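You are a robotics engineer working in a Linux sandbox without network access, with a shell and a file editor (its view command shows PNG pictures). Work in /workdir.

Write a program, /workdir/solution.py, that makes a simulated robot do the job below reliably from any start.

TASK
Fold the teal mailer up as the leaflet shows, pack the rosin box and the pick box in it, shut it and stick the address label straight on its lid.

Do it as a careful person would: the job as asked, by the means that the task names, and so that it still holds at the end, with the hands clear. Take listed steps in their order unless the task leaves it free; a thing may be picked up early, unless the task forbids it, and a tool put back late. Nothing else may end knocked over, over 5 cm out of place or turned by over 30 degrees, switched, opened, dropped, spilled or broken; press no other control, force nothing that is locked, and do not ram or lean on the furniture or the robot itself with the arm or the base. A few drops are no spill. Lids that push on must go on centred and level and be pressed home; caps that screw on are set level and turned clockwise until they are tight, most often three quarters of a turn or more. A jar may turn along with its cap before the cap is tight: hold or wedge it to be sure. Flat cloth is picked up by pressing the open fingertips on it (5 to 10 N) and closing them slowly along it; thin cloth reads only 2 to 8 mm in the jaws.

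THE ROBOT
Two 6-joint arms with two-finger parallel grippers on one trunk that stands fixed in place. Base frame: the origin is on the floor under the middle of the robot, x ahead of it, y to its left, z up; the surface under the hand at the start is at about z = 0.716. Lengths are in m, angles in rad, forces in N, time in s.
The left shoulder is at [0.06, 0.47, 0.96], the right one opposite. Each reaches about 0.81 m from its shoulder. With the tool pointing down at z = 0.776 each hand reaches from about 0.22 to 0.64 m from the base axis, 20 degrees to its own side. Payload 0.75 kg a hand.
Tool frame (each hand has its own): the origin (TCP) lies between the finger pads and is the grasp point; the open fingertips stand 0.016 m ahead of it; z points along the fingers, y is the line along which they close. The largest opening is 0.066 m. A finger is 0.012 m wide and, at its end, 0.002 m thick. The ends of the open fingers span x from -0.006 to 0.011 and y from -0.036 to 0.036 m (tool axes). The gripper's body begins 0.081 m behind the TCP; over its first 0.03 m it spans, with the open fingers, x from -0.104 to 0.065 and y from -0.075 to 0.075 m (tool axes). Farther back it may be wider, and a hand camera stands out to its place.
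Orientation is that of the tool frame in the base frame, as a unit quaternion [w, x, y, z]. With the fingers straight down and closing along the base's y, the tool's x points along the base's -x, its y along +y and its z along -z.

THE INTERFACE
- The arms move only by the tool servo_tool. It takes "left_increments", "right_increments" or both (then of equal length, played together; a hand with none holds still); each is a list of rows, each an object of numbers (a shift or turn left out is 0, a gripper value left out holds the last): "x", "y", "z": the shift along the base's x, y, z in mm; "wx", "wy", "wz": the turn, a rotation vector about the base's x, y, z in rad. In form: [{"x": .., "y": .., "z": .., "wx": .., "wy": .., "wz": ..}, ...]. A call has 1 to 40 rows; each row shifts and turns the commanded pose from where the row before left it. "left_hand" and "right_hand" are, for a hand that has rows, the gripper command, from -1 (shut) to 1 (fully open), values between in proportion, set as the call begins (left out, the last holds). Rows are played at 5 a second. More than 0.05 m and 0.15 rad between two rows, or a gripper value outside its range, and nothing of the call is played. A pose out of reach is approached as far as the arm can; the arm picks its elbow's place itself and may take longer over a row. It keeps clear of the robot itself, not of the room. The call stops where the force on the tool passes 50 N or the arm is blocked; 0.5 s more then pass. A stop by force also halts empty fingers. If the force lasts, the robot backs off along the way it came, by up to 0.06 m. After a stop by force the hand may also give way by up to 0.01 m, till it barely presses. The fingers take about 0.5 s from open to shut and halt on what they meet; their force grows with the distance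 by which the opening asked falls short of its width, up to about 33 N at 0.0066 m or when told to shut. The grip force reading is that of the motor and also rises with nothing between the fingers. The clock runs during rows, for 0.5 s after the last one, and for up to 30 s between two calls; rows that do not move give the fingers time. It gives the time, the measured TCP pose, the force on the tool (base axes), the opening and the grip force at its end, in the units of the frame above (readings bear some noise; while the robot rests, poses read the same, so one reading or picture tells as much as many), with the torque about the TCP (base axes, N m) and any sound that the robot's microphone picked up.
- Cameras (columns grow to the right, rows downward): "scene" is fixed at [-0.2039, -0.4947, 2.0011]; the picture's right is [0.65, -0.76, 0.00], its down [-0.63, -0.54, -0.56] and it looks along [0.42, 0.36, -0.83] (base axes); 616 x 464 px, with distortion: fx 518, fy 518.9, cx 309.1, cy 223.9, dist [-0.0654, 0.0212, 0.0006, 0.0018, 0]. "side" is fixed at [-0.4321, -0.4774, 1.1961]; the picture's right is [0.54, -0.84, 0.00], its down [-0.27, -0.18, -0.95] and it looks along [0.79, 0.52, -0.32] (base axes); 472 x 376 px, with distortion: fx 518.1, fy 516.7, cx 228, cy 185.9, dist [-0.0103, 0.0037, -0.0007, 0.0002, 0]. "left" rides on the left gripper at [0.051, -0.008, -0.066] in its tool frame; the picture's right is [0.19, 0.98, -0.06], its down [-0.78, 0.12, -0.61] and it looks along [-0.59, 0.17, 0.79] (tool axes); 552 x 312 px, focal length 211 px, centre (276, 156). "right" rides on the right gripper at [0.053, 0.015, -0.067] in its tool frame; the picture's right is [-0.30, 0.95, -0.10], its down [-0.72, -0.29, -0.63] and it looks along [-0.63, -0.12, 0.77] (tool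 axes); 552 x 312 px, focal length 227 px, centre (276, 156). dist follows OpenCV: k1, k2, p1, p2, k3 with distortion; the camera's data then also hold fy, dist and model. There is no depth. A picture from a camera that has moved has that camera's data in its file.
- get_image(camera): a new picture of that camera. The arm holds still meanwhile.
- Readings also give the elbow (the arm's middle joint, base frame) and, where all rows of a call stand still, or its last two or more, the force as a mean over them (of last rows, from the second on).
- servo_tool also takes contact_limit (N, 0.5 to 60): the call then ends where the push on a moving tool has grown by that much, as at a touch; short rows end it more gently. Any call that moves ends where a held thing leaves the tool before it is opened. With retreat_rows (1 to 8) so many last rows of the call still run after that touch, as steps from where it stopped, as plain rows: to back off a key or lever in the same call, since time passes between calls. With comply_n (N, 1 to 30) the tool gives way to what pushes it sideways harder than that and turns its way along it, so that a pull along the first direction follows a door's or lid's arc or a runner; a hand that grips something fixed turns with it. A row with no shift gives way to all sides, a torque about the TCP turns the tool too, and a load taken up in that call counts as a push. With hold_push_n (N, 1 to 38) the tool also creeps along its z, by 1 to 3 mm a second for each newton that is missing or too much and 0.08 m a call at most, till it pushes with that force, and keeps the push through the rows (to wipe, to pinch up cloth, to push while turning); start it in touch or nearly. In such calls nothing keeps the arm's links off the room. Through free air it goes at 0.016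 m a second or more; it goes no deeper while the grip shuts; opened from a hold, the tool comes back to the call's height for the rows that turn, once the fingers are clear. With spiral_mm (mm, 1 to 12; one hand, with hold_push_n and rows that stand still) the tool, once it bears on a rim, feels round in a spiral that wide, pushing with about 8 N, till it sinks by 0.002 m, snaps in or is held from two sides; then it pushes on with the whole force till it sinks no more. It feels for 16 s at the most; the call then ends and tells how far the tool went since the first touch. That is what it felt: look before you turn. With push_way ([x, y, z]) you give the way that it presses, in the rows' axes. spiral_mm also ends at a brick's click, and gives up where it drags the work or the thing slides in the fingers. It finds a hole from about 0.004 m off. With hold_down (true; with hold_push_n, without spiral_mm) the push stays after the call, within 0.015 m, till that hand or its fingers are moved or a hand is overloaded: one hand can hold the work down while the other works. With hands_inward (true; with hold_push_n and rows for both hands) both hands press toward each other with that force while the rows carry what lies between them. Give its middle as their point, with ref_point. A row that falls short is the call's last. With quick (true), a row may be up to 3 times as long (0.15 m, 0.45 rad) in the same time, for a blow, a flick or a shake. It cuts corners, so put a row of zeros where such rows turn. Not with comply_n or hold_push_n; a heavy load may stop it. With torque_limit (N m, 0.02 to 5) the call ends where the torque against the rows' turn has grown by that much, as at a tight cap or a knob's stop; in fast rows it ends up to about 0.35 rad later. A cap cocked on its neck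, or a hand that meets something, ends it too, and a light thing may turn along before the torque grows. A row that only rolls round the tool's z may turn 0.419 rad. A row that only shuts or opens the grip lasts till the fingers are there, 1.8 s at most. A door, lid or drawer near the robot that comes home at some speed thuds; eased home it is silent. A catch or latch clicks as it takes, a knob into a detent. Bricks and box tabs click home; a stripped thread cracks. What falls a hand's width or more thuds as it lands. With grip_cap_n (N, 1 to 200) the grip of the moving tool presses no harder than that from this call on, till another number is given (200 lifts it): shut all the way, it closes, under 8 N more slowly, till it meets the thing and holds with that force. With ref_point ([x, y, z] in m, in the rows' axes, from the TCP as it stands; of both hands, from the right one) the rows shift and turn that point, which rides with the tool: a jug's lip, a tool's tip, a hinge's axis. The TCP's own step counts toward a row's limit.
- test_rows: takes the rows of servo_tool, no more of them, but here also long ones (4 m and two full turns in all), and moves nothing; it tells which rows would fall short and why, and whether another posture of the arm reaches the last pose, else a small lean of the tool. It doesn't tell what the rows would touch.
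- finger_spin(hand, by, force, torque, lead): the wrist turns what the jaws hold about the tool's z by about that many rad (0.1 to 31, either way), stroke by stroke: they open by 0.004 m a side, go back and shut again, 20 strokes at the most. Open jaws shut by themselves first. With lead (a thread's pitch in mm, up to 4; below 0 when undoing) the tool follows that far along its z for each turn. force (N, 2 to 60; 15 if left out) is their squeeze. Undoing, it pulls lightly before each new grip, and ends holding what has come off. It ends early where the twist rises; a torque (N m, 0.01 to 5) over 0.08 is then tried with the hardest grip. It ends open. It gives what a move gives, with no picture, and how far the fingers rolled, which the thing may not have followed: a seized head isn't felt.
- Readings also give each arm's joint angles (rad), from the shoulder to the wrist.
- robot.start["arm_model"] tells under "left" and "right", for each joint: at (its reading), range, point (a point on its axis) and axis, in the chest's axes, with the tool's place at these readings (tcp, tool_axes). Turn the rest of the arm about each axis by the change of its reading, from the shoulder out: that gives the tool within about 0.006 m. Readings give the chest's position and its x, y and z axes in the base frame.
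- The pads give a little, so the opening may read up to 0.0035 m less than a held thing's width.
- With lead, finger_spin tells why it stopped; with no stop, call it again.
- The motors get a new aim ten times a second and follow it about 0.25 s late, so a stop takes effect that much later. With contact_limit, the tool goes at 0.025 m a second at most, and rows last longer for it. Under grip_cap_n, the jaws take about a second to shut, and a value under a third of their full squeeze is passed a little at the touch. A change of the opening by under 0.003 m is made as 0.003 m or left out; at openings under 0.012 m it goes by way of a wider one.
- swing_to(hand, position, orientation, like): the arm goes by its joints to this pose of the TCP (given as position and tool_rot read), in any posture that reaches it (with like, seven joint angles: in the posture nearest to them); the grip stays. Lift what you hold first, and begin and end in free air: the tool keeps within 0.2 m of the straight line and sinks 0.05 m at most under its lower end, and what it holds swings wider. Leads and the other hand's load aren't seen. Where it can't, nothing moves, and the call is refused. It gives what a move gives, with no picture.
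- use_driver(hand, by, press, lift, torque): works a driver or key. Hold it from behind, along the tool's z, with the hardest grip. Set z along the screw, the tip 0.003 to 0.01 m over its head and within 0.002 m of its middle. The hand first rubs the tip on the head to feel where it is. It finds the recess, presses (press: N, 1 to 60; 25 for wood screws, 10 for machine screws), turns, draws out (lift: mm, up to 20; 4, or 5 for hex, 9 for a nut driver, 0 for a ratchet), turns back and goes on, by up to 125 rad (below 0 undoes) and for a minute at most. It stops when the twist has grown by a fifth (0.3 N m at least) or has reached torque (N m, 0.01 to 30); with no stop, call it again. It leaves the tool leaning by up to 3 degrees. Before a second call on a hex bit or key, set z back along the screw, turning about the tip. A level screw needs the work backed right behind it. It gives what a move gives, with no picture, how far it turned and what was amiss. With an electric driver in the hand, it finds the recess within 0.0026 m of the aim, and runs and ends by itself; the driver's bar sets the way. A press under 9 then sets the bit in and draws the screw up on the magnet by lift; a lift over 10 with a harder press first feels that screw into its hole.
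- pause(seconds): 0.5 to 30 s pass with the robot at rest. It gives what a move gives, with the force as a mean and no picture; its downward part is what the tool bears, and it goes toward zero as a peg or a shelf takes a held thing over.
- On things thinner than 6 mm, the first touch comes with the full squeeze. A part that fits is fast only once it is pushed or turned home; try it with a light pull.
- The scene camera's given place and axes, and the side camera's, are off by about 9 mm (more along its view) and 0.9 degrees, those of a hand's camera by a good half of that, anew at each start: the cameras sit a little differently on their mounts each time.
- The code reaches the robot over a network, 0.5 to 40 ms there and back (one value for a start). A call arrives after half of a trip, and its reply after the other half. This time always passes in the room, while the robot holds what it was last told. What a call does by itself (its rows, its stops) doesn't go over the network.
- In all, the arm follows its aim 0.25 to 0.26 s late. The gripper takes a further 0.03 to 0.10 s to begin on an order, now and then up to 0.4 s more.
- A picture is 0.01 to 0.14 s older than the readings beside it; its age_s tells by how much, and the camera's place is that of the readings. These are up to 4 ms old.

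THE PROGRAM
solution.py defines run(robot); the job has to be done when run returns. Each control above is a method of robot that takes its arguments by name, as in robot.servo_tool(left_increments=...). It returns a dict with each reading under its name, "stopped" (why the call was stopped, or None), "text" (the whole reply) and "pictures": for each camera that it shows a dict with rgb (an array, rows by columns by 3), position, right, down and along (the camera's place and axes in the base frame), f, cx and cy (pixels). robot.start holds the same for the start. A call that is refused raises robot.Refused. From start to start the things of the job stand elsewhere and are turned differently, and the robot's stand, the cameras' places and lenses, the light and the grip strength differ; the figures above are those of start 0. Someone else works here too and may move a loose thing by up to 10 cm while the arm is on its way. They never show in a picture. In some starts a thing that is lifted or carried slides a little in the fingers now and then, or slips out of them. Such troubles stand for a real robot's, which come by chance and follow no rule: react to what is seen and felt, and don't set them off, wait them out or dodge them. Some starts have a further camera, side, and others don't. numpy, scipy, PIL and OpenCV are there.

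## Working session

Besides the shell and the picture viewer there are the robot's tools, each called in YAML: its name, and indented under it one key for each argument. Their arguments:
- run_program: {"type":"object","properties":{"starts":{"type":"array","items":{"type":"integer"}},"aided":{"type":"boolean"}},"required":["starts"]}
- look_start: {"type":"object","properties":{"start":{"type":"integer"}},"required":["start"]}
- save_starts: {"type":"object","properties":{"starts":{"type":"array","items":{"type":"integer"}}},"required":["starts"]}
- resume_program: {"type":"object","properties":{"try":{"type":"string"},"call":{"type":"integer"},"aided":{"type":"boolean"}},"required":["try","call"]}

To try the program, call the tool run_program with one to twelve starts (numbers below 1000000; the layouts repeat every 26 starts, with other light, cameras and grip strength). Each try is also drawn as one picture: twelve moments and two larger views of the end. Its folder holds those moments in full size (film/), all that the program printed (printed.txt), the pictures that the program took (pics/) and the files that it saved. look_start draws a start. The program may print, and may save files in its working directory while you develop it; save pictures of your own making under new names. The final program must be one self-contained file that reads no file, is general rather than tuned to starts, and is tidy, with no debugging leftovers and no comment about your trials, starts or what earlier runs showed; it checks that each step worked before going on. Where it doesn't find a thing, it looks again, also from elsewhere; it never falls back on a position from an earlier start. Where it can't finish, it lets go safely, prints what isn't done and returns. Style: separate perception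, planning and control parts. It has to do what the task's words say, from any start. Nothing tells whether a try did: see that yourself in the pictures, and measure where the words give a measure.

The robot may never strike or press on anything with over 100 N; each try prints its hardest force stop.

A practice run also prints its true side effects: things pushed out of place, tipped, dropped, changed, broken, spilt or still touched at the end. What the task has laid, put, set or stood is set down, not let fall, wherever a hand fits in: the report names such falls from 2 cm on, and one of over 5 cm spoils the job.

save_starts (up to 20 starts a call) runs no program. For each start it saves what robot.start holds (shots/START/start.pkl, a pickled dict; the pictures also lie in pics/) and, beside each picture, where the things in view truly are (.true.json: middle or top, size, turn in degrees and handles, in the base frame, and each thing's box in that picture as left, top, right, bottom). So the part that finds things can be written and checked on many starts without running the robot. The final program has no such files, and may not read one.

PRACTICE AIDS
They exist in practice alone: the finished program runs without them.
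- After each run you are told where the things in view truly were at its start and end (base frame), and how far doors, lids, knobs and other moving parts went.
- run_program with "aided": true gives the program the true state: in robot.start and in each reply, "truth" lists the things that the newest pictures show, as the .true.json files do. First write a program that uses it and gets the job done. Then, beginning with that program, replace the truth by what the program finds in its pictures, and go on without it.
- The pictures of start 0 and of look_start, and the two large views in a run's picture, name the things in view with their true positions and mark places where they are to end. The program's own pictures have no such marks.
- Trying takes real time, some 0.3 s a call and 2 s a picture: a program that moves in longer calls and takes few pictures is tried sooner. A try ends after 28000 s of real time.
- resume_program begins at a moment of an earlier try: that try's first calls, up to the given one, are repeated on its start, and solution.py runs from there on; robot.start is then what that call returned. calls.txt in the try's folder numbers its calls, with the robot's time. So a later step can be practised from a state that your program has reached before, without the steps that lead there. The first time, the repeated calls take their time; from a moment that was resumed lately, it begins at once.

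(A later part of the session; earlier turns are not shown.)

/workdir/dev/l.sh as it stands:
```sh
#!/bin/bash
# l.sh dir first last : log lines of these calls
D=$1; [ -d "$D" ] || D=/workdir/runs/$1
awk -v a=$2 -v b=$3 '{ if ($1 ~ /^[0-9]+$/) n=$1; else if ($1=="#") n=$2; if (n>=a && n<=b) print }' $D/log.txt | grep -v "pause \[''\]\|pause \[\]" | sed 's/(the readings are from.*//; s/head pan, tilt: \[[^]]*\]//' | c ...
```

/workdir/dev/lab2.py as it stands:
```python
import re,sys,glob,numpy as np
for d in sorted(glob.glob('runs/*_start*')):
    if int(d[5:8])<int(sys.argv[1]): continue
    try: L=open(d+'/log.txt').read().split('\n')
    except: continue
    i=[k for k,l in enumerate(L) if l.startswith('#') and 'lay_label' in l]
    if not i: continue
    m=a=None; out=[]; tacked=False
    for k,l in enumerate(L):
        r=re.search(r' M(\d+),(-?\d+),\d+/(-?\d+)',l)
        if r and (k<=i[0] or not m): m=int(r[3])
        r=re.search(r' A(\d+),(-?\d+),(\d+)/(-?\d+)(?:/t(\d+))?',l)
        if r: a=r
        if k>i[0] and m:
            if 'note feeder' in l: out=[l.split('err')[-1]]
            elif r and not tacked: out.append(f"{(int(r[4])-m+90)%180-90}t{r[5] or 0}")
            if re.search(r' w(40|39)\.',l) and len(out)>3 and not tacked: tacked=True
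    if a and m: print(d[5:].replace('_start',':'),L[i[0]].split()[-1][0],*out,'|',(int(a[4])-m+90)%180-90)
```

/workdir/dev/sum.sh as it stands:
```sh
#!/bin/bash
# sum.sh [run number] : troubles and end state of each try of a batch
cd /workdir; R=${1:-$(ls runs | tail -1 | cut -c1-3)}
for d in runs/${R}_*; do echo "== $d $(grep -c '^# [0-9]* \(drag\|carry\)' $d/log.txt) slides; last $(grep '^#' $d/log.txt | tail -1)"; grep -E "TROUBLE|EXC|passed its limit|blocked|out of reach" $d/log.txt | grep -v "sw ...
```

```bash
cd /workdir && dev/sum.sh; python3 dev/lab2.py 110 | sed 's/ .*|/ /' | tr '\n' ';'
```

```text
== runs/110_start201 6 slides; last # 610 press_label right
== runs/110_start203 3 slides; last # 585 press_label left
== runs/110_start204 6 slides; last # 479 look_around
326 L -84,0,62 e10,3,36 w15.6  stopped in row 2 (left hand): the force on the tool passed its limit at 58 N 
TROUBLE 327 a move was cut short < lock_side fold_side
373 L -86,0,62 e8,3,36 w7.2  stopped in row 2 (left hand): the force on the tool passed its limit at 59 N 
TROUBLE 374 a move was cut short < lock_side fold_side
405 L -63,-13,63 e17,7,51 w0.0  stopped in row 28 (left hand): the force on the tool passed its limit at 62 N 
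TROUBLE 406 a move was cut short < drag make_room
437 L -65,-10,64 e15,10,52 w0.0  stopped in row 28 (left hand): the force on the tool passed its limit at 50 N 
TROUBLE 438 a move was cut short < drag make_room
== runs/110_start206 4 slides; last # 387 look_around
TROUBLE 143 the back crease is at 17 degrees < inspect do_next_step
TROUBLE 211 the back crease is at 18 degrees < inspect do_next_step
TROUBLE 270 the back crease is at 18 degrees < inspect do_next_step
TROUBLE 330 the back crease is at 19 degrees < inspect do_next_step
TROUBLE 379 the back crease is at 19 degrees < inspect do_next_step
TROUBLE 409 no try to raise the back wall has worked < do_next_step work
EXC Trouble('no try to raise the back wall has worked') work>do_next_step>check
== runs/110_start210 9 slides; last # 738 press_label left
TROUBLE 217 the pick box is not where it was < take_box clear_boxes
== runs/110_start211 3 slides; last # 617 press_label left
== runs/110_start214 6 slides; last # 637 press_label left
== runs/110_start215 4 slides; last # 599 press_label left
== runs/110_start218 4 slides; last # 581 press_label left
== runs/110_start220 6 slides; last # 654 press_label left
TROUBLE 63 the pick box is not where it was < take_box clear_boxes
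== runs/110_start221 5 slides; last # 599 press_label left
== runs/110_start222 5 slides; last # 650 press_label left
TROUBLE 577 the label is not where it was < see_feeder find_label
110:201  0;110:203  2;110:210  3;110:211  3;110:214  1;110:215  -1;110:218  3;110:220  0;110:221  2;110:222  1;
```

```bash
cd /workdir; CUT=170 dev/l.sh 110_start204 303 328; echo ...; CUT=170 dev/l.sh 110_start204 328 375 | grep -v "|$" | grep -v note | tail -22
```

```text
306 L -194,-8,5 |
307 L -159,-7,53 e-3,1,0 w66.0 | LT=13 LI=48
308 L -67,-8,96 e-1,2,1 w44.2 | LO=72 LT=10 LI=53
309 L -207,-21,138 | LT=1 LI=29
310 L -200,15,62 w13.9 | LO=32
311 L -62,15,71 e0,0,-3 F-1,-6,18 | LFE=102 LBE=98 LO=91 LT=38 LI=62
312 L -62,16,65 e0,1,-3 F0,-10,31 w14.4 | LFE=89 LBE=89 LO=88 LT=93 LI=31
314 L -211,-15,145 w13.9 | front=86 back=86 LT=56 LI=38
  see 490/828 542/730 541/729 err 1,1/-0.6
# 317 square_front left
318 L -37,-57,54 e-2,-1,0 w43.9 | LO=49
319 L -35,-50,56 e0,-1,2 | front=90
320 L -119,-48,130 |
# 320 lock_side left
321 L -158,-4,68 e2,0,2 w49.9 |
322 L -67,0,58 e7,3,18 F-7,-9,19 w50.9 | LFE=90 LBE=93 LO=90 LI=43
323 L -77,1,54 e10,3,28 F-7,-11,26 w43.4 | LFE=94 LBE=90 LO=85 LI=52 M381,20,714/-91
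324 L -80,1,55 e12,3,30 F5,-5,39 w34.8 | LFE=90 LBE=89 LO=86
325 L -82,1,57 e12,3,31 F2,-6,42 w28.6 | LI=54
326 L -84,0,62 e10,3,36 w15.6 | front=89 LFE=92 LBE=91 LO=89 LI=65 M382,21,715/-91/tilt1 stopped in row 2 (left hand): the force on the tool passed its limit at 58 N 
327 R 144,5,7 F1,-4,28 | LI=62 RO=1
TROUBLE 327 a move was cut short < lock_side fold_side
# 327 recover
328 L -59,-13,138 e-1,-1,-4 w37.4 | LFE=91 LI=42 M382,21,714/-91
...
328 L -59,-13,138 e-1,-1,-4 w37.4 | LFE=91 LI=42 M382,21,714/-91
329 L -280,-86,253 e-1,-2,-7 w66.0 | back=85
330 R 198,4,68 e2,0,-3 w66.0 | M382,20,714/-91
331 R 323,-79,257 e1,0,-3 | LBE=87 LO=50
  see 928/1160 934/1218 881/1219 err 1,0/0.1 front-8
# 335 look_around
  see 757/1043 792/1115 952/1151 949/1151 err 1,0/0.2 front-6
TROUBLE 357 the left outer crease is at 51 degrees < inspect recover
# 357 fold_side left
359 R 145,-1,7 F-5,1,20 | M382,21,714/-91
  see 647/804 646/800 err 1,0/0.1 front-6
# 364 square_front left
366 L -35,-49,55 | front=90 M383,21,714/-91
# 367 lock_side left
369 L -67,0,58 e7,2,18 F-7,-9,20 w50.9 | LBE=94 LO=90 LT=62 LI=44
370 L -77,1,53 e10,3,28 F-8,-11,28 w43.7 | LFE=94 LBE=90 LO=85 LT=74 LI=53
371 L -80,1,56 e12,4,30 F-1,-7,36 w35.0 | LFE=90 LBE=89 LO=86 LT=76 LI=54
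373 L -86,0,62 e8,3,36 w7.2 | LBE=90 LO=90 LT=66 LI=114 stopped in row 2 (left hand): the force on the tool passed its limit at 59 N 
374 R 147,1,7 F5,-7,35 | LT=65
TROUBLE 374 a move was cut short < lock_side fold_side
# 374 recover
375 L -59,-12,139 e1,0,-3 w29.0 | LT=54 LI=62 M384,21,714/-91
```

```bash
cd /workdir && CUT=150 dev/l.sh 110_start206 88 212 | grep -v "|$" | grep -v note | head -75
```

```text
90 L -167,31,1 e-6,4,0 R 70,171,2 e-2,4,1 | M400,-38,729/-96
91 L -135,1,133 e0,1,3 R 135,36,130 | M399,-38,729/-96
  see 1084/1277 err -2,0/0.1
# 97 drag 370,-40/-90
100 L -129,-46,2 e0,-5,0 R 143,-17,2 e3,-4,1 | M371,-41,729/-91
  see 1105/1279 err -1,0/-0.0
# 107 raise_back_wall left
109 R 40,-14,5 F-1,0,18 | M372,-41,729/-91
# 111 pinch left fore
  see 685/843 err -2,1/-0.1
123 L -105,75,13 e-5,-1,0 F12,12,15 w59.8 | back=24 LBE=7 M369,-39,729/-89
125 L -100,79,75 w65.8 | back=5
126 L -109,91,37 e-2,-1,-5 w53.6 | lid=-2
  see 682/837 err -1,0/-0.2
   tight left j5 0.24 slack 0.17
   tight left j5 0.24 slack 0.17
134 L -104,25,44 e1,-5,-1 | back=16 LBE=35 M368,-39,729/-89
138 R 45,-16,105 | M367,-40,729/-88
  see 767/1326 1124/1312 1125/1313 1124/1313 err -1,0/-0.1
TROUBLE 143 the back crease is at 17 degrees < inspect do_next_step
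# 143 recover
  see 1225/1340 1226/1339 1225/1337 err -1,0/-0.1
# 151 look_around
159 R 159,-32,211 | lid=-1
  see 732/1305 1120/1286 1119/1286 1121/1287 err 0,0/-0.1
TROUBLE 173 the back crease is at 17 degrees < inspect recover
# 173 take_box left rosin box
182 L -339,-68,4 w39.5 | R288,297,738/-90
183 L -341,-69,35 | R287,300,769/-90/t1
184 L -372,-84,36 | R271,330,770/-90
# 184 put_box left 270,328/90
186 L -372,-84,4 | R270,331,738/-90
# 191 raise_back_wall left
  see 666/836 666/836 err 0,0/-0.2
200 L -108,88,14 | LBE=25 M367,-41,729/-88
   tight left j5 0.24 slack 0.21
   tight left j5 0.24 slack 0.21
202 L -103,24,44 e2,-6,-1 | back=17 LBE=37
   tight left j5 0.25 slack 0.49
   tight left j5 0.25 slack 0.49
206 R 44,-15,106 | M367,-42,729/-88
  see 1088/1278 1120/1284 1123/1291 1120/1285 err -1,1/0.2
TROUBLE 211 the back crease is at 18 degrees < inspect do_next_step
# 211 recover
```

```bash
cd /workdir && wc -l src/*.py
```

```text
    97 src/a_geometry.py
   206 src/b_models.py
   646 src/c_perception.py
   209 src/d_control.py
   248 src/e_planning.py
   701 src/f_skills.py
   215 src/g_job.py
  2322 total
```

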